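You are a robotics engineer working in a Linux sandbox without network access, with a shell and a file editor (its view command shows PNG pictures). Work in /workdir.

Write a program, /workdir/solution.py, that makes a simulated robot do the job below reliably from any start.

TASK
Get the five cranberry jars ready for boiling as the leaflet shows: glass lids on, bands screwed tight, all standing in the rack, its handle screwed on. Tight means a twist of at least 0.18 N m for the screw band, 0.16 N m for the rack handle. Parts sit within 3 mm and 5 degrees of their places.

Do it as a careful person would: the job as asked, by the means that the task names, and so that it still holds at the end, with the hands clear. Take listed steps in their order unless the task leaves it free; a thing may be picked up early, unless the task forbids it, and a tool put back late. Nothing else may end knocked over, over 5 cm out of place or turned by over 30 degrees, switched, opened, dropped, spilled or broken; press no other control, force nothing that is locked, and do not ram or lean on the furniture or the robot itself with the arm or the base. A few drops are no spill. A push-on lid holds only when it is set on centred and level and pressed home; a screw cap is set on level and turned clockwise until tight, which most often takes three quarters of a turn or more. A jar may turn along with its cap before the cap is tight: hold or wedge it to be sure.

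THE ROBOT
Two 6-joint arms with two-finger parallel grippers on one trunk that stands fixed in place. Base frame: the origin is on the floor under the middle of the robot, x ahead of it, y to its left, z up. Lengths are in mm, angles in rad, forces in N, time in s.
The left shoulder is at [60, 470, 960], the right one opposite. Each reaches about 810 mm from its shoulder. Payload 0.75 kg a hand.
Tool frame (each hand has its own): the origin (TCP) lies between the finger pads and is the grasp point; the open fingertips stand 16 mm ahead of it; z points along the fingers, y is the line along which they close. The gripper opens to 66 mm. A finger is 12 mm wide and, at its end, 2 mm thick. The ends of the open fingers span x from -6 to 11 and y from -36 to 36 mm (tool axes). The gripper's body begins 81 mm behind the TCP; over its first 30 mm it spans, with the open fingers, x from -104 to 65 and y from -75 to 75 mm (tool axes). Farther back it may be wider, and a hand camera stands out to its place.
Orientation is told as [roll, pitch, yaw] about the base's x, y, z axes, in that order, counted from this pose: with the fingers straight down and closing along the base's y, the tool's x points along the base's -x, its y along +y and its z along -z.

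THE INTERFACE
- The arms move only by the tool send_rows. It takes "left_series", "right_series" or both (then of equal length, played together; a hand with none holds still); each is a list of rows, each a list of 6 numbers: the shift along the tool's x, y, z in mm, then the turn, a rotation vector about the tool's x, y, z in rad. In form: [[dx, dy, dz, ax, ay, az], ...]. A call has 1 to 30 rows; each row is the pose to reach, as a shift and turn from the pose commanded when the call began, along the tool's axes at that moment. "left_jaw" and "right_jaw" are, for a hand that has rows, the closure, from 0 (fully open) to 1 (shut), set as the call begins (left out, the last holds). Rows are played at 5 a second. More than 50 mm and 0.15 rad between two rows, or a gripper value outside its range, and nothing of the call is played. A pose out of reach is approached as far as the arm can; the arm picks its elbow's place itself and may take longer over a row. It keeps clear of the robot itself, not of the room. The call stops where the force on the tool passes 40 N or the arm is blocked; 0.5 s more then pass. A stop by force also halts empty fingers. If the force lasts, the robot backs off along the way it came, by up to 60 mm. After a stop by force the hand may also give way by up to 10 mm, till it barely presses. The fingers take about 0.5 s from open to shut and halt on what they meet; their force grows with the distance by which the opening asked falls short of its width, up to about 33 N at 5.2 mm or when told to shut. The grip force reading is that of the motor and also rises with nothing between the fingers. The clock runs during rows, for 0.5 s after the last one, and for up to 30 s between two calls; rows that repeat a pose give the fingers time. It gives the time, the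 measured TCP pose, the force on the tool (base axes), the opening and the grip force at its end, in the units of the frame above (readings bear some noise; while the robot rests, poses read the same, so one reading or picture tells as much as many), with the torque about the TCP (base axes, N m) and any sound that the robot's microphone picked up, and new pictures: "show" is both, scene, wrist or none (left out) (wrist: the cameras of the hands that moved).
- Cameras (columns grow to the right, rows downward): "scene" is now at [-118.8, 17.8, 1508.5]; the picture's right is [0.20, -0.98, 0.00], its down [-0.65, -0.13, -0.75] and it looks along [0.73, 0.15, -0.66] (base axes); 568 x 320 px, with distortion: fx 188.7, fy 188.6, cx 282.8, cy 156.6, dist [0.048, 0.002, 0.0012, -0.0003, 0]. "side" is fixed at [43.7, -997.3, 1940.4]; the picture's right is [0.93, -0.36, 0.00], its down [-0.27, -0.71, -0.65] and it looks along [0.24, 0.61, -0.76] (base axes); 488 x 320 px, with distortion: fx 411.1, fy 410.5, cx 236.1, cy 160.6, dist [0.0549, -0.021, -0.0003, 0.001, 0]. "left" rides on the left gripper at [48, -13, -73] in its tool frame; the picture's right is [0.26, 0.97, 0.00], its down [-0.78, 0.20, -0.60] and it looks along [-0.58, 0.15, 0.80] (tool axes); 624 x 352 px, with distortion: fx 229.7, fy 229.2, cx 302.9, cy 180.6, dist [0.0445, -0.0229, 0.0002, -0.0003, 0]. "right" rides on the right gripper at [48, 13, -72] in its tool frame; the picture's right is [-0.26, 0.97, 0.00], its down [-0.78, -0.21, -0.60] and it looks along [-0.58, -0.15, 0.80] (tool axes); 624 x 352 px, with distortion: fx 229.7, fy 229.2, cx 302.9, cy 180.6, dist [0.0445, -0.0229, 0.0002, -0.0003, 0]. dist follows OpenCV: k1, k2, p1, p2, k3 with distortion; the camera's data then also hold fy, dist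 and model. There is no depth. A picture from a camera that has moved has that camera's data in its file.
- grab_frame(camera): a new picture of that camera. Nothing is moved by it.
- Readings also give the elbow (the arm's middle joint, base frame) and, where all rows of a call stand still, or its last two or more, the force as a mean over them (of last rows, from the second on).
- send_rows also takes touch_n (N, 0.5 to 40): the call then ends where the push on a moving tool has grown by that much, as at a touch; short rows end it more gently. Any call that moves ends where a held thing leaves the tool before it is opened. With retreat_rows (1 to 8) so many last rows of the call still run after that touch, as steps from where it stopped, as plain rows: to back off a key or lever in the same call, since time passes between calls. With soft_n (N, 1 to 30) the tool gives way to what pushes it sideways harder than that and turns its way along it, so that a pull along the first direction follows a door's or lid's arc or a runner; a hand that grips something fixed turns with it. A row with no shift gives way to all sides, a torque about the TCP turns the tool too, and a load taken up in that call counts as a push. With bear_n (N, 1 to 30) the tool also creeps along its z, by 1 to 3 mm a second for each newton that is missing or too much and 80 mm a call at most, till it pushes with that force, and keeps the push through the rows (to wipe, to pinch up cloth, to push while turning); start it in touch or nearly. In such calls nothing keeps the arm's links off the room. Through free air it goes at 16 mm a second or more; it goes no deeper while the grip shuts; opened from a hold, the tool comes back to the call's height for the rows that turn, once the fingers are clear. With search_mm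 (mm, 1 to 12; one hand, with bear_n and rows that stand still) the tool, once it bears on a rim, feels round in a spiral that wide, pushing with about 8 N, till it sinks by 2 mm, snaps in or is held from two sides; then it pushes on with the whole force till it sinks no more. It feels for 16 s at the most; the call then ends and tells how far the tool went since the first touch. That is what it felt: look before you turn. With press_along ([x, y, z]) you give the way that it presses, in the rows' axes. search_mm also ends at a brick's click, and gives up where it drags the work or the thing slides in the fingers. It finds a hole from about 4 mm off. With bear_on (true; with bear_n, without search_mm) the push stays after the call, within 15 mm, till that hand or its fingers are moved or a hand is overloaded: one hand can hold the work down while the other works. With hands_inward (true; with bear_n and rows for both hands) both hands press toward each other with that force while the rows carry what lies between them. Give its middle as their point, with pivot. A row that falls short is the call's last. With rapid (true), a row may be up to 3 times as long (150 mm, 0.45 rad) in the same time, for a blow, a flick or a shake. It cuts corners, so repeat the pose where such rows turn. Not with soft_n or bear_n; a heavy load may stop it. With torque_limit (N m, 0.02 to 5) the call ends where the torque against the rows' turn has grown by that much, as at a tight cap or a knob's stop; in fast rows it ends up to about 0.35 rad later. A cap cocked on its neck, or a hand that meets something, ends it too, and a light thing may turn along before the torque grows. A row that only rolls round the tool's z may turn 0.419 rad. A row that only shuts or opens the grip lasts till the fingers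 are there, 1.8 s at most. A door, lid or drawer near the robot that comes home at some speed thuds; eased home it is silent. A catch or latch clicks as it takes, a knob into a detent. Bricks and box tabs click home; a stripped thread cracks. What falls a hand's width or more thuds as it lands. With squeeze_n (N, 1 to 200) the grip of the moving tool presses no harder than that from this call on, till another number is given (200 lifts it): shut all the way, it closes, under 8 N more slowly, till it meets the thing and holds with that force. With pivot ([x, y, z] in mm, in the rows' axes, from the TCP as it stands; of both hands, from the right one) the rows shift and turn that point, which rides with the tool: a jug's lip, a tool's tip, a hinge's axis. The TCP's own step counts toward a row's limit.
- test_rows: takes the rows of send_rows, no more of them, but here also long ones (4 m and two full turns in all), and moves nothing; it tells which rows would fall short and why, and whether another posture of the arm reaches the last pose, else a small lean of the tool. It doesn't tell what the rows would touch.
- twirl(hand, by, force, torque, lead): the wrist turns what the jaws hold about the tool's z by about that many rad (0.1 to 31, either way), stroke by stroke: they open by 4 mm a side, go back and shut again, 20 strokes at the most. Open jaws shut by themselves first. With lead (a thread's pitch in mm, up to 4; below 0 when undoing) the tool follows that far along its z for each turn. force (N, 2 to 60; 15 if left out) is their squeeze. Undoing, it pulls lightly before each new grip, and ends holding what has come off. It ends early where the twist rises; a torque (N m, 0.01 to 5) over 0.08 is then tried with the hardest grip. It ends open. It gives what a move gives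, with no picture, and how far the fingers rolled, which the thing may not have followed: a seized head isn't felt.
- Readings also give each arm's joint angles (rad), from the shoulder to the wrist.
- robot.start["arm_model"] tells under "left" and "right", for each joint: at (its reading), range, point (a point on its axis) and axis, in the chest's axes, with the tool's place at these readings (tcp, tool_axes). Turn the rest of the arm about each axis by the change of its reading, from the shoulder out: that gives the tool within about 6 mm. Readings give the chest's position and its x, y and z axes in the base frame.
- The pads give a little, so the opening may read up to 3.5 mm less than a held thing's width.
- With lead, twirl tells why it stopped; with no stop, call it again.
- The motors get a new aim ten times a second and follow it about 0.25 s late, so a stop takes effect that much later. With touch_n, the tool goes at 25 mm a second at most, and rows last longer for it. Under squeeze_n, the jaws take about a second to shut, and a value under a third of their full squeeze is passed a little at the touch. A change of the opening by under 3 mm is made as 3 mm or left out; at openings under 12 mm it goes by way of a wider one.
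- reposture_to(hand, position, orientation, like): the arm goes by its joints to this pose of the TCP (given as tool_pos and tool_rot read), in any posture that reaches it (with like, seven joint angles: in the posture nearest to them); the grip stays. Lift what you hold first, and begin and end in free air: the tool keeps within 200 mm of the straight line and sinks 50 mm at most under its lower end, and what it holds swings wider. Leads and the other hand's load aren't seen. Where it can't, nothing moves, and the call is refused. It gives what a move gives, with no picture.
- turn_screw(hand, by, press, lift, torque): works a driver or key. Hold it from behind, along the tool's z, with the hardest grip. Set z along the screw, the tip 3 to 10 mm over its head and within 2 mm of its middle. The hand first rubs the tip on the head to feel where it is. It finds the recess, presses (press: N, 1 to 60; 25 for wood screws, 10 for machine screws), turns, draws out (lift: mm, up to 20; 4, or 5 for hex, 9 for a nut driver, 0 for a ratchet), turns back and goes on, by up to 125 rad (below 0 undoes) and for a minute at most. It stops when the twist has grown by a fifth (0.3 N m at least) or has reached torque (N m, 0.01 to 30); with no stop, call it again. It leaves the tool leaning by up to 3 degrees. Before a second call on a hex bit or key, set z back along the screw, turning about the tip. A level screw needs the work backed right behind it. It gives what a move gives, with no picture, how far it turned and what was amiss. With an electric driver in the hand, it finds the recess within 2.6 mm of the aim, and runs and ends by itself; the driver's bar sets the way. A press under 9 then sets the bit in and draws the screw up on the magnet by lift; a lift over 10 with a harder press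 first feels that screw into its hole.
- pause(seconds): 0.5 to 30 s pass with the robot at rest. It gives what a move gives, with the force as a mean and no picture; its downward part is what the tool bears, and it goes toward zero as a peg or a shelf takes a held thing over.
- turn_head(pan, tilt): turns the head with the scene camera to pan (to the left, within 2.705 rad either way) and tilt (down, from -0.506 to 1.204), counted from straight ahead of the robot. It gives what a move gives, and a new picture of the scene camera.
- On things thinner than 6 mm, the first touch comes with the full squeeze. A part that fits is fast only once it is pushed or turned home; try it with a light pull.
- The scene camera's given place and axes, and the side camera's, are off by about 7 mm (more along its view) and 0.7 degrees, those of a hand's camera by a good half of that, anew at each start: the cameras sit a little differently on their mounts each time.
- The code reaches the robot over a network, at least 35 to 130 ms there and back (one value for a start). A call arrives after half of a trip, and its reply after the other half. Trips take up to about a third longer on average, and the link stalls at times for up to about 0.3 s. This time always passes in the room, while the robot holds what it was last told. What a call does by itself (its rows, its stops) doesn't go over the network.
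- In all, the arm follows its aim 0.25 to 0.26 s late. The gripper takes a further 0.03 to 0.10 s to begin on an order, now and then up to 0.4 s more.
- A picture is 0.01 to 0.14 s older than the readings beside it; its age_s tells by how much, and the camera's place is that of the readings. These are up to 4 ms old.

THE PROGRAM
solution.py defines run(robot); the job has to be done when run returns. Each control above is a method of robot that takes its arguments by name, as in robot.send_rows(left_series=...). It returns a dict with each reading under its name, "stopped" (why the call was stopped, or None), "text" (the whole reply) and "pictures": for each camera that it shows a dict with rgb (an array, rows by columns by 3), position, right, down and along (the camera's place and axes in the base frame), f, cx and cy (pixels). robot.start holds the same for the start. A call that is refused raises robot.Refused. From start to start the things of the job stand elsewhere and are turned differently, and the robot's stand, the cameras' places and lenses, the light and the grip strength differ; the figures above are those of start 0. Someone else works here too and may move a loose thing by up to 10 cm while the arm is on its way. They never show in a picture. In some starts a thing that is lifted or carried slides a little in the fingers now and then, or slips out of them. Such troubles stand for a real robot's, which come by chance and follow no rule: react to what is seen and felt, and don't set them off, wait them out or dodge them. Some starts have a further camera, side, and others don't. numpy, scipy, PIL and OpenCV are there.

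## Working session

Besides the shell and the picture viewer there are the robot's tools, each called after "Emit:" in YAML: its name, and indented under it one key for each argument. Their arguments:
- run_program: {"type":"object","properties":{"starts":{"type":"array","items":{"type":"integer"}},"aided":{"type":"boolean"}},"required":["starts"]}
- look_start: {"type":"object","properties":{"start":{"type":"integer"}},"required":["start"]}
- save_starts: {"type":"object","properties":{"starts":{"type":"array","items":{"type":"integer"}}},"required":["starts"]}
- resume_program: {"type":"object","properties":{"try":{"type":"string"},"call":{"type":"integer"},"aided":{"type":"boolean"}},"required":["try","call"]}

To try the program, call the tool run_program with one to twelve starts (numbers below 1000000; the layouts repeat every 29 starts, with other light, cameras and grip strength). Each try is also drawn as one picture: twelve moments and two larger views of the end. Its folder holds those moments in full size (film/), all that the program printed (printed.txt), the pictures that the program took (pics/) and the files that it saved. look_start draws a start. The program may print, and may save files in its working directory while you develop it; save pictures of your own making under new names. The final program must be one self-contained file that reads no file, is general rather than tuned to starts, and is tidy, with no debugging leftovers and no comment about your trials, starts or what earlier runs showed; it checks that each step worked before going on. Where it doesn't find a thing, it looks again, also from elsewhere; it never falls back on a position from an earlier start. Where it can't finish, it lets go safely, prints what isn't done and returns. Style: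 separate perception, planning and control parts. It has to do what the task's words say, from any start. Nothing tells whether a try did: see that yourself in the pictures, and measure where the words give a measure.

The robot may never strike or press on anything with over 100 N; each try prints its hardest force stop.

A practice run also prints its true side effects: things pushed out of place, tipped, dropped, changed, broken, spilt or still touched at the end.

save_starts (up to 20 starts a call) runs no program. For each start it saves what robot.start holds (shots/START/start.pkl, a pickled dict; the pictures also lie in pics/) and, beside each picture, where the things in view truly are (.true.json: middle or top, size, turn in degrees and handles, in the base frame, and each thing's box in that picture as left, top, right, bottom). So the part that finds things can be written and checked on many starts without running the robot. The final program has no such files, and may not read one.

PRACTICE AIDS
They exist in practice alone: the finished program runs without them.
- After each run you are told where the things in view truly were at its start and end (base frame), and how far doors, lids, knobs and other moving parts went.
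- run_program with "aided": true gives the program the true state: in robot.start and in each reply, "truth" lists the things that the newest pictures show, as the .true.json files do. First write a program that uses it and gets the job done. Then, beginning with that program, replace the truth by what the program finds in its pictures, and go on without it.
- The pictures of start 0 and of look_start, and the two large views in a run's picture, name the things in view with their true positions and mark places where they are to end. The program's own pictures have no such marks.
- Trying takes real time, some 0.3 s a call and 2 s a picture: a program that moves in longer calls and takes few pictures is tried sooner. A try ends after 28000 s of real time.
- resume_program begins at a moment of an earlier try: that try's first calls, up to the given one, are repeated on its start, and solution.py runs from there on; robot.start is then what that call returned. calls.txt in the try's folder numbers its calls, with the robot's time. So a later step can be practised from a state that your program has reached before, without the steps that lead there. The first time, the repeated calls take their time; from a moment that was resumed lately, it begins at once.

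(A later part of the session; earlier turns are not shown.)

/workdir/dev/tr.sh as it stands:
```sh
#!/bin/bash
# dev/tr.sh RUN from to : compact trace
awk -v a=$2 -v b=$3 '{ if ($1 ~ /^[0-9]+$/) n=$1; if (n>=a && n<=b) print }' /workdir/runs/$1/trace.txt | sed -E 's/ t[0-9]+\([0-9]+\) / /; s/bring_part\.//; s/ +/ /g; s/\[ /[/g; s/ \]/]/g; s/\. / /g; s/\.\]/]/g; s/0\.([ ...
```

```bash
cd /workdir && dev/tr.sh 020_start22 414 520 | grep -v "lower off" | cut -c1-150; dev/tr.sh 020_start1 278 283
```

```text
414 r tighten_band.let_go [320.9 -59.7 871.4] z(.002 .007) F [-0 0 -4] Tz -.07 w 66.0 PIC 
 part 4 band [317.6 -62.6 806.7] ax(.018 -.011) m.81 rel [-3 0.8 1.2] 
STEP 414 set_handle
415 r set_handle.fetch_handle.locate_handle.take_arm.park [305.2 -256.8 938] z(-.005 -.002) F [3 3 -0] Tz .06 w 66.0 
416 r set_handle.fetch_handle.locate_handle.take_arm.park [285.7 -440.2 1001.9] z(-.008 .004) F [-0 1 -3] Tz .07 w 66.0 
417 l set_handle.fetch_handle.locate_handle.look [466.8 356.7 879.8] z(-.001 -.002) F [-5 1 0] Tz .08 w 65.6 PIC 
418 l set_handle.fetch_handle.locate_handle.look [461 330.2 882.2] z(-.005 -.001) F [-5 2 0] Tz -.04 w 65.6 PIC 
 handle None
419 l set_handle.fetch_handle.locate_handle.views_around.look [539 521.8 959.4] z(.001 .001) F [-7 -1 -1] Tz .07 w 65.6 PIC 
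 handle None
420 l set_handle.fetch_handle.locate_handle.views_around.look [406.8 211.9 966] z(-.002 .001) F [-5 3 -2] Tz -.07 w 65.6 PIC 
 handle None
421 l set_handle.fetch_handle.locate_handle.views_around.look [416.7 42.2 935.3] z(.002 -.008) F [-6 8 -2] Tz .03 w 65.6 PIC 
 handle None
422 l set_handle.fetch_handle.locate_handle.views_around.look [379.8 0 966.6] z(.085 -.125) F [6 -9 2] Tz -.05 w 65.6 PIC 
 handle None
423 l set_handle.fetch_handle.locate_handle.views_around.look [385.1 288.1 993.4] z(-.004 .003) F [4 -2 0] Tz .01 w 65.6 PIC 
 handle handle [526.8 558.6 759.2] ax(.023 -.998) m.31
424 l set_handle.fetch_handle.look [529.4 507.6 805.3] z(.004 .002) F [-5 -1 1] Tz 0.1 w 65.5 PIC 
!! Once more, as the handle is not where it was
425 l set_handle.fetch_handle.locate_handle.look [512.3 520.1 880.6] z(.000 -.001) F [-1 -0 -3] Tz -.05 w 65.6 PIC 
426 l set_handle.fetch_handle.locate_handle.look [516.1 497.2 884.6] z(.005 .002) F [2 0 -2] Tz -.04 w 65.6 PIC 
 handle None
427 l set_handle.fetch_handle.locate_handle.views_around.look [539.6 522.2 957.7] z(-.001 .001) F [-6 -0 -1] Tz .04 w 65.6 PIC 
 handle None
428 l set_handle.fetch_handle.locate_handle.views_around.look [407.4 211.3 964.2] z(-.004 .002) F [-4 3 -1] Tz -.08 w 65.6 PIC 
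 handle None
429 l set_handle.fetch_handle.locate_handle.views_around.look [419 44.2 937.9] z(.000 -.007) F [-7 7 -2] Tz .07 w 65.6 PIC 
 handle None
430 l set_handle.fetch_handle.locate_handle.views_around.look [377.5 -1.3 965.9] z(.084 -.121) F [6 -8 3] Tz -.07 w 65.6 PIC 
 handle None
431 l set_handle.fetch_handle.locate_handle.views_around.look [386.3 288 991.7] z(-.006 .001) F [5 -3 0] Tz .04 w 65.6 PIC 
 handle None
432 l set_handle.fetch_handle.locate_handle.views_around.look [234 341.8 957.9] z(-.005 .007) F [3 -2 1] Tz .02 w 65.6 PIC 
 handle None
433 l set_handle.fetch_handle.locate_handle.views_around.look [242 118.6 959.2] z(.001 -.003) F [-2 4 -2] Tz 0.0 w 65.6 PIC 
 handle None
434 l set_handle.fetch_handle.locate_handle.views_around.take_arm.park [284.9 439.1 1004] z(-.013 -.002) F [1 0 -2] Tz -.03 w 65.6 
435 r set_handle.fetch_handle.locate_handle.views_around.look [538.2 -405.2 956.3] z(-.009 -.001) F [-7 -1 -1] Tz -.05 w 66.0 PIC 
 handle handle [520.8 296.3 763.9] ax(-.891 .449) m.31
436 r set_handle.fetch_handle.take_arm.park [287.4 -439.2 1002.5] z(-.015 -.002) F [4 1 1] Tz .06 w 66.0 
437 l set_handle.fetch_handle.look [416.5 354.6 869.7] z(.006 -.004) F [-4 2 -0] Tz -.07 w 65.6 
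438 l set_handle.fetch_handle.look [478.1 317 810.6] z(.006 -.001) F [-4 1 0] Tz -.04 w 65.6 PIC 
!! Once more, as the handle is not where it was
439 l set_handle.fetch_handle.locate_handle.look [468.2 321.5 852.7] z(.006 -.003) F [0 -1 -2] Tz .04 w 65.6 
440 l set_handle.fetch_handle.locate_handle.look [465.6 334.7 885.7] z(-.003 .003) F [-0 0 -3] Tz .05 w 65.6 PIC 
441 l set_handle.fetch_handle.locate_handle.look [460.7 314.6 887.8] z(.004 -.001) F [0 0 -1] Tz -.09 w 65.6 PIC 
 handle None
442 l set_handle.fetch_handle.locate_handle.views_around.look [538.9 522.1 958.5] z(-.003 .002) F [-6 -1 -2] Tz .04 w 65.6 PIC 
 handle None
443 l set_handle.fetch_handle.locate_handle.views_around.look [405 211.7 963.2] z(-.005 .003) F [-5 3 -1] Tz -.03 w 65.6 PIC 
 handle None
444 l set_handle.fetch_handle.locate_handle.views_around.look [418.9 43.7 936.3] z(.000 -.005) F [-6 7 -3] Tz .07 w 65.6 PIC 
 handle None
445 l set_handle.fetch_handle.locate_handle.views_around.look [377.9 -0.4 966.7] z(.088 -.123) F [6 -8 2] Tz -.07 w 65.6 PIC 
 handle None
446 l set_handle.fetch_handle.locate_handle.views_around.look [387.8 289.1 991.6] z(-.007 .003) F [4 -3 1] Tz .02 w 65.6 PIC 
 handle None
447 l set_handle.fetch_handle.locate_handle.views_around.look [234.5 341.4 958.7] z(-.007 .004) F [2 -2 0] Tz .03 w 65.6 PIC 
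 handle None
448 l set_handle.fetch_handle.locate_handle.views_around.look [238.9 117.3 961.3] z(.006 -.000) F [-1 4 -1] Tz -.01 w 65.6 PIC 
 handle None
449 l set_handle.fetch_handle.locate_handle.views_around.take_arm.park [286.5 438.5 1002.8] z(-.010 -.004) F [-0 -0 -2] Tz -.04 w 65.6 
450 r set_handle.fetch_handle.locate_handle.views_around.look [542.7 -402.2 962.6] z(.006 -.003) F [-5 -0 -0] Tz -.05 w 66.0 PIC 
 handle handle [683.4 459.4 750.1] ax(-.704 -.699) m.34
451 r set_handle.fetch_handle.take_arm.park [288.3 -438.2 1002.7] z(-.007 -.003) F [2 0 2] Tz .07 w 66.0 
452 l set_handle.fetch_handle.look [647.7 425.7 799.1] z(.025 -.002) F [-10 1 0] Tz .04 w 65.6 PIC 
!! Once more, as the handle is not where it was
453 l set_handle.fetch_handle.locate_handle.look [636.1 436.2 885.4] z(.059 -.003) F [9 -1 0] Tz -.04 w 65.6 PIC 
454 l set_handle.fetch_handle.locate_handle.look [633.5 416.5 877] z(.036 -.003) F [-2 1 1] Tz -.08 w 65.6 PIC 
 handle None
455 l set_handle.fetch_handle.locate_handle.views_around.look [539 522.1 957.9] z(-.009 -.002) F [7 0 0] Tz .06 w 65.6 PIC 
 handle None
456 l set_handle.fetch_handle.locate_handle.views_around.look [405.6 210.9 964.1] z(-.004 .002) F [-3 3 -2] Tz -.04 w 65.6 PIC 
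 handle None
457 l set_handle.fetch_handle.locate_handle.views_around.look [416.3 43.7 934.5] z(.003 -.004) F [-5 6 -2] Tz .06 w 65.6 PIC 
 handle None
458 l set_handle.fetch_handle.locate_handle.views_around.look [379.6 1 967] z(.085 -.123) F [7 -9 1] Tz -.05 w 65.6 PIC 
 handle None
459 l set_handle.fetch_handle.locate_handle.views_around.look [385.9 290.4 992.4] z(-.003 .001) F [4 -3 1] Tz 0.0 w 65.6 PIC 
 handle None
460 l set_handle.fetch_handle.locate_handle.views_around.look [234.9 339.7 958.8] z(-.011 .005) F [2 -3 1] Tz .08 w 65.6 PIC 
 handle None
461 l set_handle.fetch_handle.locate_handle.views_around.look [241.7 117.8 962.2] z(.004 -.001) F [-2 4 -2] Tz -.04 w 65.6 PIC 
 handle None
462 l set_handle.fetch_handle.locate_handle.views_around.take_arm.park [285.3 438.2 1000.6] z(-.009 -.000) F [-1 0 -3] Tz .03 w 65.6 
463 r set_handle.fetch_handle.locate_handle.views_around.look [542.7 -403 964.5] z(.012 .002) F [-6 -1 -1] Tz -.07 w 66.0 PIC 
 handle None
464 r set_handle.fetch_handle.locate_handle.views_around.look [406.7 -211.6 966] z(.003 .003) F [2 2 -1] Tz .09 w 66.0 PIC 
 handle None
465 r set_handle.fetch_handle.locate_handle.views_around.look [416.8 -42.3 935.5] z(.001 -.003) F [-7 -8 -3] Tz -.05 w 66.0 PIC 
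 handle None
466 r set_handle.fetch_handle.locate_handle.views_around.look [377.9 -0.3 965.4] z(.084 .123) F [2 5 -0] Tz .05 w 66.0 PIC 
 handle None
467 r set_handle.fetch_handle.locate_handle.views_around.look [385.8 -170.4 993.3] z(-.001 .004) F [6 5 0] Tz -.05 w 66.0 PIC 
 handle handle [512.8 400.9 759.8] ax(.997 -.037) m.31
468 r set_handle.fetch_handle.take_arm.park [287.4 -439.9 1003.7] z(-.008 -.001) F [3 -0 2] Tz -.09 w 66.0 
469 l set_handle.fetch_handle.look [560.4 398.1 804.2] z(.005 -.000) F [-6 1 1] Tz -.02 w 65.6 PIC 
!! Once more, as the handle is not where it was
470 l set_handle.fetch_handle.locate_handle.look [549.1 413.4 883.4] z(-.000 -.001) F [1 -0 -3] Tz .06 w 65.6 PIC 
471 l set_handle.fetch_handle.locate_handle.look [547 390 883.2] z(.001 -.002) F [-1 1 1] Tz -.06 w 65.6 PIC 
 handle None
472 l set_handle.fetch_handle.locate_handle.views_around.look [539.7 521.8 960.3] z(.003 -.001) F [-0 0 -2] Tz .03 w 65.6 PIC 
 handle None
473 l set_handle.fetch_handle.locate_handle.views_around.look [403.5 212.4 964.2] z(-.003 .000) F [-4 3 -1] Tz -.08 w 65.6 PIC 
 handle None
474 l set_handle.fetch_handle.locate_handle.views_around.look [418.7 44.2 935.7] z(-.002 -.003) F [-7 8 -2] Tz .08 w 65.6 PIC 
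 handle None
475 l set_handle.fetch_handle.locate_handle.views_around.look [380.7 -0.7 966.6] z(.085 -.128) F [7 -8 2] Tz -.02 w 65.6 PIC 
 handle None
476 l set_handle.fetch_handle.locate_handle.views_around.look [384.7 287.8 993.9] z(-.005 .007) F [4 -2 1] Tz .03 w 65.6 PIC 
 handle None
477 l set_handle.fetch_handle.locate_handle.views_around.look [235 340.8 956.8] z(-.008 .003) F [3 -2 1] Tz .05 w 65.6 PIC 
 handle None
478 l set_handle.fetch_handle.locate_handle.views_around.look [242.1 117.7 962.7] z(.005 -.002) F [-2 5 -1] Tz .01 w 65.6 PIC 
 handle None
479 l set_handle.fetch_handle.locate_handle.views_around.take_arm.park [283.8 438 1001.7] z(-.009 -.000) F [-1 0 -2] Tz -.04 w 65.6 
480 r set_handle.fetch_handle.locate_handle.views_around.look [541.6 -404 966.3] z(.012 .002) F [-6 -1 -2] Tz -.07 w 66.0 PIC 
 handle None
481 r set_handle.fetch_handle.locate_handle.views_around.look [407.3 -210.9 963.7] z(.002 -.004) F [5 3 1] Tz .06 w 66.0 PIC 
 handle None
482 r set_handle.fetch_handle.locate_handle.views_around.look [420.2 -42.8 938.1] z(.001 .008) F [-6 -8 -1] Tz -.07 w 66.0 PIC 
 handle handle [535.6 406.6 756.1] ax(.992 -.077) m.34
483 r set_handle.fetch_handle.take_arm.park [288.6 -439 1002.7] z(-.008 -.005) F [4 0 1] Tz .04 w 66.0 
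484 l set_handle.fetch_handle.look [583.7 400.3 803.1] z(.004 -.000) F [-7 2 0] Tz -.04 w 65.6 PIC 
!! Once more, as the handle is not where it was
485 l set_handle.fetch_handle.locate_handle.look [573.7 416.2 882.4] z(.005 -.002) F [-0 -1 -2] Tz .05 w 65.6 PIC 
486 l set_handle.fetch_handle.locate_handle.look [568.8 395.2 884.1] z(-.002 .002) F [5 -1 -0] Tz -.04 w 65.6 PIC 
 handle None
487 l set_handle.fetch_handle.locate_handle.views_around.look [540.2 522.4 957.9] z(.001 -.004) F [1 -1 -2] Tz .03 w 65.6 PIC 
 handle None
488 l set_handle.fetch_handle.locate_handle.views_around.look [405.5 212.7 963.6] z(-.001 .003) F [-4 3 -1] Tz -0.1 w 65.6 PIC 
 handle None
489 l set_handle.fetch_handle.locate_handle.views_around.look [418.7 42.3 936.7] z(-.003 -.001) F [-7 7 -2] Tz .07 w 65.6 PIC 
 handle None
490 l set_handle.fetch_handle.locate_handle.views_around.look [379 -0.1 966.2] z(.089 -.121) F [6 -9 2] Tz -.07 w 65.6 PIC 
 handle handle [519.4 308.9 752.2] ax(-.907 .404) m.33
491 l set_handle.fetch_handle.look [444.5 231.1 872.1] z(.026 -.037) F [5 -4 -0] Tz 0.0 w 65.6 
492 l set_handle.fetch_handle.look [474.1 328.8 799.8] z(.004 -.001) F [1 -0 2] Tz -.08 w 65.6 PIC 
493 l set_handle.fetch_handle.pick_up.take.move [475.1 335.4 757] z(.005 -.003) F [0 -1 2] Tz -.01 w 31.6 
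494 l set_handle.fetch_handle.pick_up.take.lower [474.1 337.1 752.4] z(-.002 .004) F [-2 1 4] Tz 0.0 w 31.6 
495 l set_handle.fetch_handle.pick_up.take.grip [474.1 336.6 752.3] z(-.003 .003) F [-4 1 6] Tz .01 w 4.8 
496 l set_handle.fetch_handle.shift.move [474 336.7 841.1] z(-.005 .005) F [-1 -0 -3] Tz .02 w 4.8 
497 l set_handle.fetch_handle.hand_over [414.8 208.6 888] z(-.010 -.243) F [5 -3 -1] Tz .02 w 4.4 
498 l set_handle.fetch_handle.hand_over [349.9 61.7 903.5] z(-.003 -.534) F [-3 4 -1] Tz -.01 w 4.4 
499 l set_handle.fetch_handle.hand_over [331.9 8.7 910.7] z(.003 -.619) F [-2 3 -1] Tz -.06 w 4.4 
500 r set_handle.fetch_handle.hand_over [330.7 -113.5 1040.9] z(.005 .703) F [-2 -2 -1] Tz .02 w 66.0 
501 r set_handle.fetch_handle.hand_over [331.4 -57 987.5] z(.010 .711) F [-2 -0 1] Tz .03 w 66.0 PIC 
502 r set_handle.fetch_handle.hand_over.move [331.5 -26.1 950.9] z(.003 .707) F [-3 -4 1] Tz .01 w 66.0 
503 r set_handle.fetch_handle.hand_over.grip [331.9 -25.6 951.1] z(.004 .707) F [-3 -5 2] Tz .04 w 32.6 
504 l set_handle.fetch_handle.hand_over.grip [332.2 7.2 910.9] z(.005 -.622) F [-2 3 -0] Tz -.04 w 40.5 
505 l set_handle.fetch_handle.hand_over.shift.move [329.4 50.1 963.6] z(.001 -.622) F [3 -3 -0] Tz .02 w 40.5 
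506 l set_handle.fetch_handle.hand_over.park [288.2 440.6 1003.5] z(-.007 -.004) F [4 -0 2] Tz -.04 w 40.5 
507 r set_handle.insert.aim_at_stud.look [303.1 -106.7 946.8] z(-.008 .234) F [1 -1 -3] Tz -.05 w 32.6 
508 r set_handle.insert.aim_at_stud.look [288.7 -141 952] z(.005 -.001) F [1 2 -3] Tz -.05 w 32.6 PIC 
509 r set_handle.insert.aim_at_stud.look [307.6 7.1 951.7] z(.006 .007) F [-4 -8 -2] Tz -.05 w 32.6 PIC 
 held handle [1 0 119.9] ax(.001 .000) m.32 -> handle [-13 -0.9 116.9] ax(.133 .005) m.47 est [301.7 1.5 911.3]
 rack True rack [304.1 7 744.7] ax(-.003 .006) m.65 yaw-6.6 
510 r set_handle.insert [305.9 9 879.7] z(.090 .095) F [0 1 1] Tz 0.0 w 32.5 
511 r set_handle.insert.lower [307 10.2 861.7] z(.089 .084) F [1 -0 0] Tz .06 w 32.5 
512 r set_handle.stroke.press [306.5 8.5 859.1] z(.083 .073) F [1 -1 9] Tz .04 w 32.5 
513 r set_handle.stroke.roll [305.4 6.1 856.5] z(.095 .083) F [5 7 3] Tz .07 w 32.5 
514 r set_handle.stroke.press [305.4 6.2 856.5] z(.093 .083) F [5 8 10] Tz 0.1 w 32.5 
515 r set_handle.stroke.roll [305.5 9.4 853.1] z(.082 .071) F [4 4 8] Tz .08 w 31.6 
516 r set_handle.stroke.relax [305.4 9.4 853] z(.081 .068) F [-1 -6 -5] Tz .02 w 31.6 
 stroke False
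517 r set_handle.hoist [305.2 9.2 853] z(.081 .067) F [4 11 -9] Tz .01 w 31.6 
518 r set_handle.relax [305.3 9.3 853] z(.083 .067) F [1 1 -3] Tz 0.1 w 31.6 
519 r set_handle.let_go.grip [304.6 8.4 853.3] z(.079 .064) F [-2 -2 -2] Tz .02 w 65.6 
520 r set_handle.let_go [302.2 5.7 901.8] z(.084 .071) F [-0 1 -3] Tz -.06 w 65.6 PIC 
STEP 520 tighten_handle right
278 l tighten_band.let_go [251.3 51.4 868.7] z(.007 -.022) F [2 -2 -2] Tz -.06 w 65.8 PIC 
 part 1 None rel None 
!! Once more, as the band is not seen to have gone down its thread
279 l tighten_band.look [247.8 50.7 870.1] z(-.001 -.006) F [2 -3 -1] Tz -.04 w 65.8 
280 l tighten_band.look [250.1 52.8 868.1] z(-.002 .002) F [2 -3 -1] Tz -.04 w 65.8 PIC 
 part 1 band [250.5 51.9 808.8] ax(.015 .001) m.84 rel [-0.7 -0.5 -5.6] 
281 l tighten_band.take.move [252.1 47.8 823.4] z(.001 -.007) F [-0 -0 1] Tz .05 w 65.8 
282 l tighten_band.take.lower [250.8 49.9 816.5] z(-.006 .008) F [0 1 1] Tz -.08 w 65.8 
 lower off [-0.2 0.7 -0.5]
283 l tighten_band.take.grip [251.1 49.6 816.2] z(-.004 .006) F [1 -1 6] Tz -.06 w 54.7 
```

```bash
cd /workdir && cat dev/load.py dev/ds.py | head -60; cat dev/lp.py
```

```text
import glob,pickle,sys,time,json
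for _f in sorted(glob.glob('/workdir/src/*.py')): exec(compile(open(_f).read(),_f,'exec'))
sys.path.insert(0,'/workdir/dev'); from mont import mont
np.set_printoptions(suppress=True,precision=2,linewidth=200)
def log(run):
    L=pickle.load(open(f'/workdir/runs/{run}/log.pkl','rb')); last={}; out=[]
    for e in L: last={**last,'pictures':{},**e[-1]}; out.append((e[0],last))
    return out
def truths(r):
    S={'jar':JAR,'lid':LID,'band':BAND,'rack':RACK}; o=[]
    for t in r['truth']:
        s=S[t['name'].split()[-1]]; h={'jar':34,'lid':6.3,'band':10,'rack':11}[s.name]; z=t['centre'][2]-h
        z=min((745,751,749,z),key=lambda v:abs(v-z) if v!=z else .6)
        o.append(Thing(s,np.array([*t['centre'][:2],z],float),yaw=np.radians(t['yaw']+90),match=t['tilt']))
    return o
def draw(view,things,S=2,cam=None,im=None,col=(0,255,0),text=True):
    cam=cam or view.camera; H,W=view.strength.shape
    if im is None: im=cv2.resize(view.colour[::-1,::-1,::-1].astype(np.uint8),None,fx=S,fy=S,interpolation=cv2.INTER_CUBIC)
    f=lambda u:(np.array([W-1,H-1])-u+.5)*S-.5
    for t in things:
        if t is None: continue
        for u in f(cam.project(outline(t,cam.position)[0])):
            if abs(u).max()<5000: cv2.circle(im,tuple(np.round(u*8).astype(int).tolist()),6,col,-1,cv2.LINE_AA,3)
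        u=f(cam.project(t.at(t.shape.height)))
        if text and abs(u).max()<5000: cv2.putText(im,'%s%.2f'%(t.shape.name[0],t.match),(int(u[0])-15,int(u[1])),0,.4,(0,255,255),1)
    return im
# datasets of views with truth from aided runs; calibrations from the logged survey
exec(open('/workdir/dev/load.py').read())
import os
def calibs(run):
    f=f'/workdir/runs/{run}/cal.pkl'; L=log(run); cal={s:Calibration(s,L[0][1]) for s in SIDES}
    if os.path.exists(f):
        for s,(p,a,o) in pickle.load(open(f,'rb')).items(): cal[s].mount=Camera(cal[s].mount.lens,p,a); cal[s].offsets=o
        return L,cal
    views=[]
    for s in ('right','left'):
        R=[r for t,r in L if t=='survey.look' and s in r['pictures']][:5]
        calibrate_mount(cal[s],[View(cal[s],r) for r in R]); views+=[View(cal[s],r) for r in R]
    World().survey(views)
    pickle.dump({s:(c.mount.position,c.mount.axes,c.offsets) for s,c in cal.items()},open(f,'wb')); return L,cal
def shape_of(t): return {'jar':JAR,'lid':LID,'band':BAND,'rack':RACK}[t['name'].split()[-1]]
def true_thing(t,off):
    s=shape_of(t); h={'jar':34,'lid':6.3,'band':10,'rack':11}[s.name]
    return Thing(s,np.array([t['centre'][0]+off[0],t['centre'][1]+off[1],t['centre'][2]-h+off[2]]))
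"""lp.py run out [idx...] : montage of logged pictures"""
import sys,pickle,cv2,numpy as np,argparse
a=argparse.ArgumentParser(); a.add_argument('run'); a.add_argument('idx',nargs='*'); a.add_argument('-c',type=int,default=3); a.add_argument('-s',type=float,default=.75); a.add_argument('-o',default='view/a.png'); a.add_argument('--crop',type=int,nargs=4); a.add_argument('-l',action='store_true'); a=a.parse_args()
L=pickle.load(open(f'runs/{a.run}/log.pkl','rb')); P=[(i,e[0],c,p) for i,e in enumerate(L) for c,p in (e[-1].get('pictures') or {}).items()]
if a.l or not a.idx: print(' '.join(f'{i}{c[0]}:{t}' for i,t,c,p in P)); sys.exit()
ims=[]
for i,t,c,p in P:
    if str(i)+c[0] in a.idx or (str(i) in a.idx and c in('left','right')):
        im=p['rgb'][...,::-1]
        if c in('left','right'): im=im[::-1,::-1]
        im=cv2.resize(im,(624,352))
        if a.crop: im=im[a.crop[1]:a.crop[3],a.crop[0]:a.crop[2]]
        im=cv2.resize(im,None,fx=a.s,fy=a.s,interpolation=cv2.INTER_AREA if a.s<1 else cv2.INTER_CUBIC); cv2.putText(im,f'{i}{c[0]} {t}',(5,18),0,.55,(0,255,255),1); ims.append(im)
while len(ims)%a.c: ims.append(ims[0]*0)
cv2.imwrite(a.o,np.vstack([np.hstack(ims[i:i+a.c]) for i in range(0,len(ims),a.c)]))
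```

```bash
cd /workdir && wc -l src/*.py && cat src/a_head.py src/b_model.py
```

```text
   15 src/a_head.py
  153 src/b_model.py
  298 src/c_see.py
  220 src/d_find.py
  105 src/e_world.py
  226 src/f_plan.py
  226 src/g_arm.py
  463 src/h_job.py
 1706 total
"""Get five cranberry jars ready for boiling.

In the leaflet's order: the rack is drawn within reach, the jars go into its wells, then come the
glass lids, the screw bands and the handle. The file has four parts: the model of robot and
things, perception, planning and control. Lengths are in mm, angles in rad, in the base frame.
"""
from collections import namedtuple
from dataclasses import dataclass, field, replace

import cv2
import numpy as np
from scipy import ndimage
from scipy.optimize import least_squares
from scipy.spatial.transform import Rotation

# ======================================================================================
# Model: the robot and the things
# ======================================================================================

X, Y, UP = np.eye(3)
FLAT = np.array([1.0, 1.0, 0.0])
SIDES = ("left", "right")
OUTWARD = {"left": 1.0, "right": -1.0}  # sign of y on each arm's side
SHOULDER = {side: np.array([60.0, 470.0 * OUTWARD[side], 960.0]) for side in SIDES}
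UPPER_ARM = np.array([60.0, 0.0, 300.0])
FOREARM, HAND = 300.0, 200.0
FINGERTIP = np.array([3.8, 0.0, 15.2])  # midway between the fingertips, in the tool frame

TABLE, TRAY = 745.0, 751.0  # heights of the table top and of the trays' floors
WORKSPACE = (np.array([175.0, -560.0]), np.array([680.0, 640.0]))

# A round thing: its size, the circles that show as edges (radius, height over the foot, which
# part of the circle shows) and the walls that show as silhouettes (radius, from, to).
Shape = namedtuple("Shape", "name radius height rings walls")
JAR = Shape("jar", 27.0, 68.0,
            ((24.4, 68.0, "far"), (21.3, 68.0, "near"), (24.4, 54.2, "all"), (27.0, 45.5, "facing"),
             (26.3, 2.0, "facing")),
            ((27.0, 4.0, 45.0),))
LID = Shape("lid", 24.7, 12.8, ((24.5, 12.8, "all"),), ())
BAND = Shape("band", 28.3, 19.5, ((28.3, 19.5, "all"), (18.5, 19.4, "all"), (28.1, 0.0, "facing")),
             ((28.2, 2.0, 18.0),))
WELL = Shape("well", 30.3, 21.0, ((30.3, 20.7, "all"), (28.0, 4.5, "far"), (30.0, 3.5, "facing")), ())
RACK = Shape("rack", 104.0, 21.0, ((104.0, 3.5, "all"), (11.0, 3.5, "facing")), ())
HANDLE = Shape("handle", 16.7, 124.0,
               ((9.0, 0.0, "bottom"), (9.0, 20.0, "top"), (16.5, 100.5, "bottom"), (16.0, 123.0, "top")),
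               ((9.0, 1.0, 19.0), (4.0, 24.0, 96.0), (16.7, 103.0, 120.0)))
KNOB = 112.0  # from the mouth of the handle's socket to the middle of its knob
WELL_CIRCLE = 71.5  # distance of the wells from the rack's stud

# What is uppermost in a well at each stage of the work, and its foot's height over the rack's.
EMPTY, FILLED, COVERED, BANDED, TIGHT = range(5)
STAGES = ((WELL, 0.0), (JAR, 4.0), (LID, 66.0), (BAND, 66.0), (BAND, 61.0))


@dataclass(eq=False)
class Thing:
    """A thing as it was last seen. The handle's foot is the mouth of its socket."""
    shape: Shape
    foot: np.ndarray
    axis: np.ndarray = field(default_factory=UP.copy)
    yaw: float = 0.0
    stages: tuple = (EMPTY,) * 5  # of the rack's wells
    match: float = 0.0  # the share of its outline that the pictures confirmed

    def at(self, height):
        return self.foot + height * self.axis

    def part(self, well, stage=None):
        """Of the rack: the uppermost part in a well, now or at a given stage."""
        shape, height = STAGES[self.stages[well] if stage is None else stage]
        out = heading(self.yaw + 0.4 * np.pi * well)
        return Thing(shape, self.at(height) + WELL_CIRCLE * (out - self.axis * (out @ self.axis)), self.axis)

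    def jars(self, but=None):
        """Of the rack: the jars that stand in it."""
        return [self.part(well, FILLED) for well in range(5) if self.stages[well] != EMPTY and well != but]

    def in_frame(self, position, axes):
        return replace(self, foot=(self.foot - position) @ axes, axis=self.axis @ axes)

    def from_frame(self, position, axes):
        return replace(self, foot=position + axes @ self.foot, axis=axes @ self.axis)


def unit(vector):
    return vector / (np.linalg.norm(vector, axis=-1, keepdims=True) + 1e-12)


def turn(rotation_vector):
    return Rotation.from_rotvec(rotation_vector).as_matrix()


def turn_of(matrix):
    return Rotation.from_matrix(matrix).as_rotvec()


def heading(angle):
    return np.array([np.cos(angle), np.sin(angle), 0.0])


def bearing(vector):
    return float(np.arctan2(vector[1], vector[0]))


def gap(a, b):
    """Distance between two points, seen from above."""
    return float(np.hypot(a[0] - b[0], a[1] - b[1]))


def wrap(angle, period=2 * np.pi):
    return (angle + period / 2) % period - period / 2


def fingers_down(yaw, lean=0.0, toward=0.0):
    """Tool axes for fingers that point down, leaning by `lean` to the compass angle `toward`."""
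    return turn(-lean * heading(toward + np.pi / 2)) @ turn(yaw * UP) @ np.diag([-1.0, 1.0, -1.0])


def chain(side, joints):
    """TCP, tool axes, and a point on each joint's axis with its direction."""
    spin = -OUTWARD[side]
    local = np.array([spin * UP, Y, Y, spin * UP, Y, spin * UP])
    frames = [np.eye(3)]
    for step in turn(local * np.asarray(joints)[:, None]):
        frames.append(frames[-1] @ step)
    elbow = SHOULDER[side] + frames[2] @ UPPER_ARM
    wrist = elbow + FOREARM * frames[3][:, 2]
    points = np.array([SHOULDER[side], SHOULDER[side], elbow, wrist, wrist, wrist])
    axes = np.array([frame @ axis for frame, axis in zip(frames, local)])
    return wrist + HAND * frames[6][:, 2], frames[6], points, axes


def forward(side, joints):
    return chain(side, joints)[:2]


def jacobian(side, joints, point):
    """How a point that rides with the tool moves with each joint (3 x 6)."""
    _, _, points, axes = chain(side, joints)
    return np.cross(axes, point - points).T


def inverse(side, position, axes):
    """Joint angles for a tool pose; the arm is stretched toward a pose that is out of reach."""
    spin, upper = -OUTWARD[side], np.linalg.norm(UPPER_ARM)
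    wrist = position - HAND * axes[:, 2] - SHOULDER[side]
    span = min(np.linalg.norm(wrist), upper + FOREARM - 0.5)
    crank = np.arctan2(UPPER_ARM[0], UPPER_ARM[2])
    lift = (np.arctan2(np.hypot(wrist[0], wrist[1]), wrist[2]) - crank
            - np.arccos((upper ** 2 + span ** 2 - FOREARM ** 2) / (2 * upper * span)))
    elbow = np.pi + crank - np.arccos((upper ** 2 + FOREARM ** 2 - span ** 2) / (2 * upper * FOREARM))
    rest = (turn(bearing(wrist) * UP) @ turn((lift + elbow) * Y)).T @ axes
    return np.array([spin * bearing(wrist), lift, elbow, spin * np.arctan2(rest[1, 2], rest[0, 2]),
                     np.arccos(np.clip(rest[2, 2], -1, 1)), spin * np.arctan2(rest[2, 1], -rest[2, 0])])


def read_pose(reply, side):
    axes = Rotation.from_euler("xyz", reply[side + "_tool_rot"]).as_matrix() @ fingers_down(0.0)
    return np.array(reply[side + "_tool_pos"], float), axes


def read_joints(reply, side):
    """The motors' angles, taken from the tool's pose where they agree, as that has more digits."""
    coarse = np.delete(np.array(reply[side + "_joint angles"], float), 2)
    fine = coarse + wrap(inverse(side, *read_pose(reply, side)) - coarse)
    return fine if np.abs(fine - coarse).max() < 0.01 else coarse
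```

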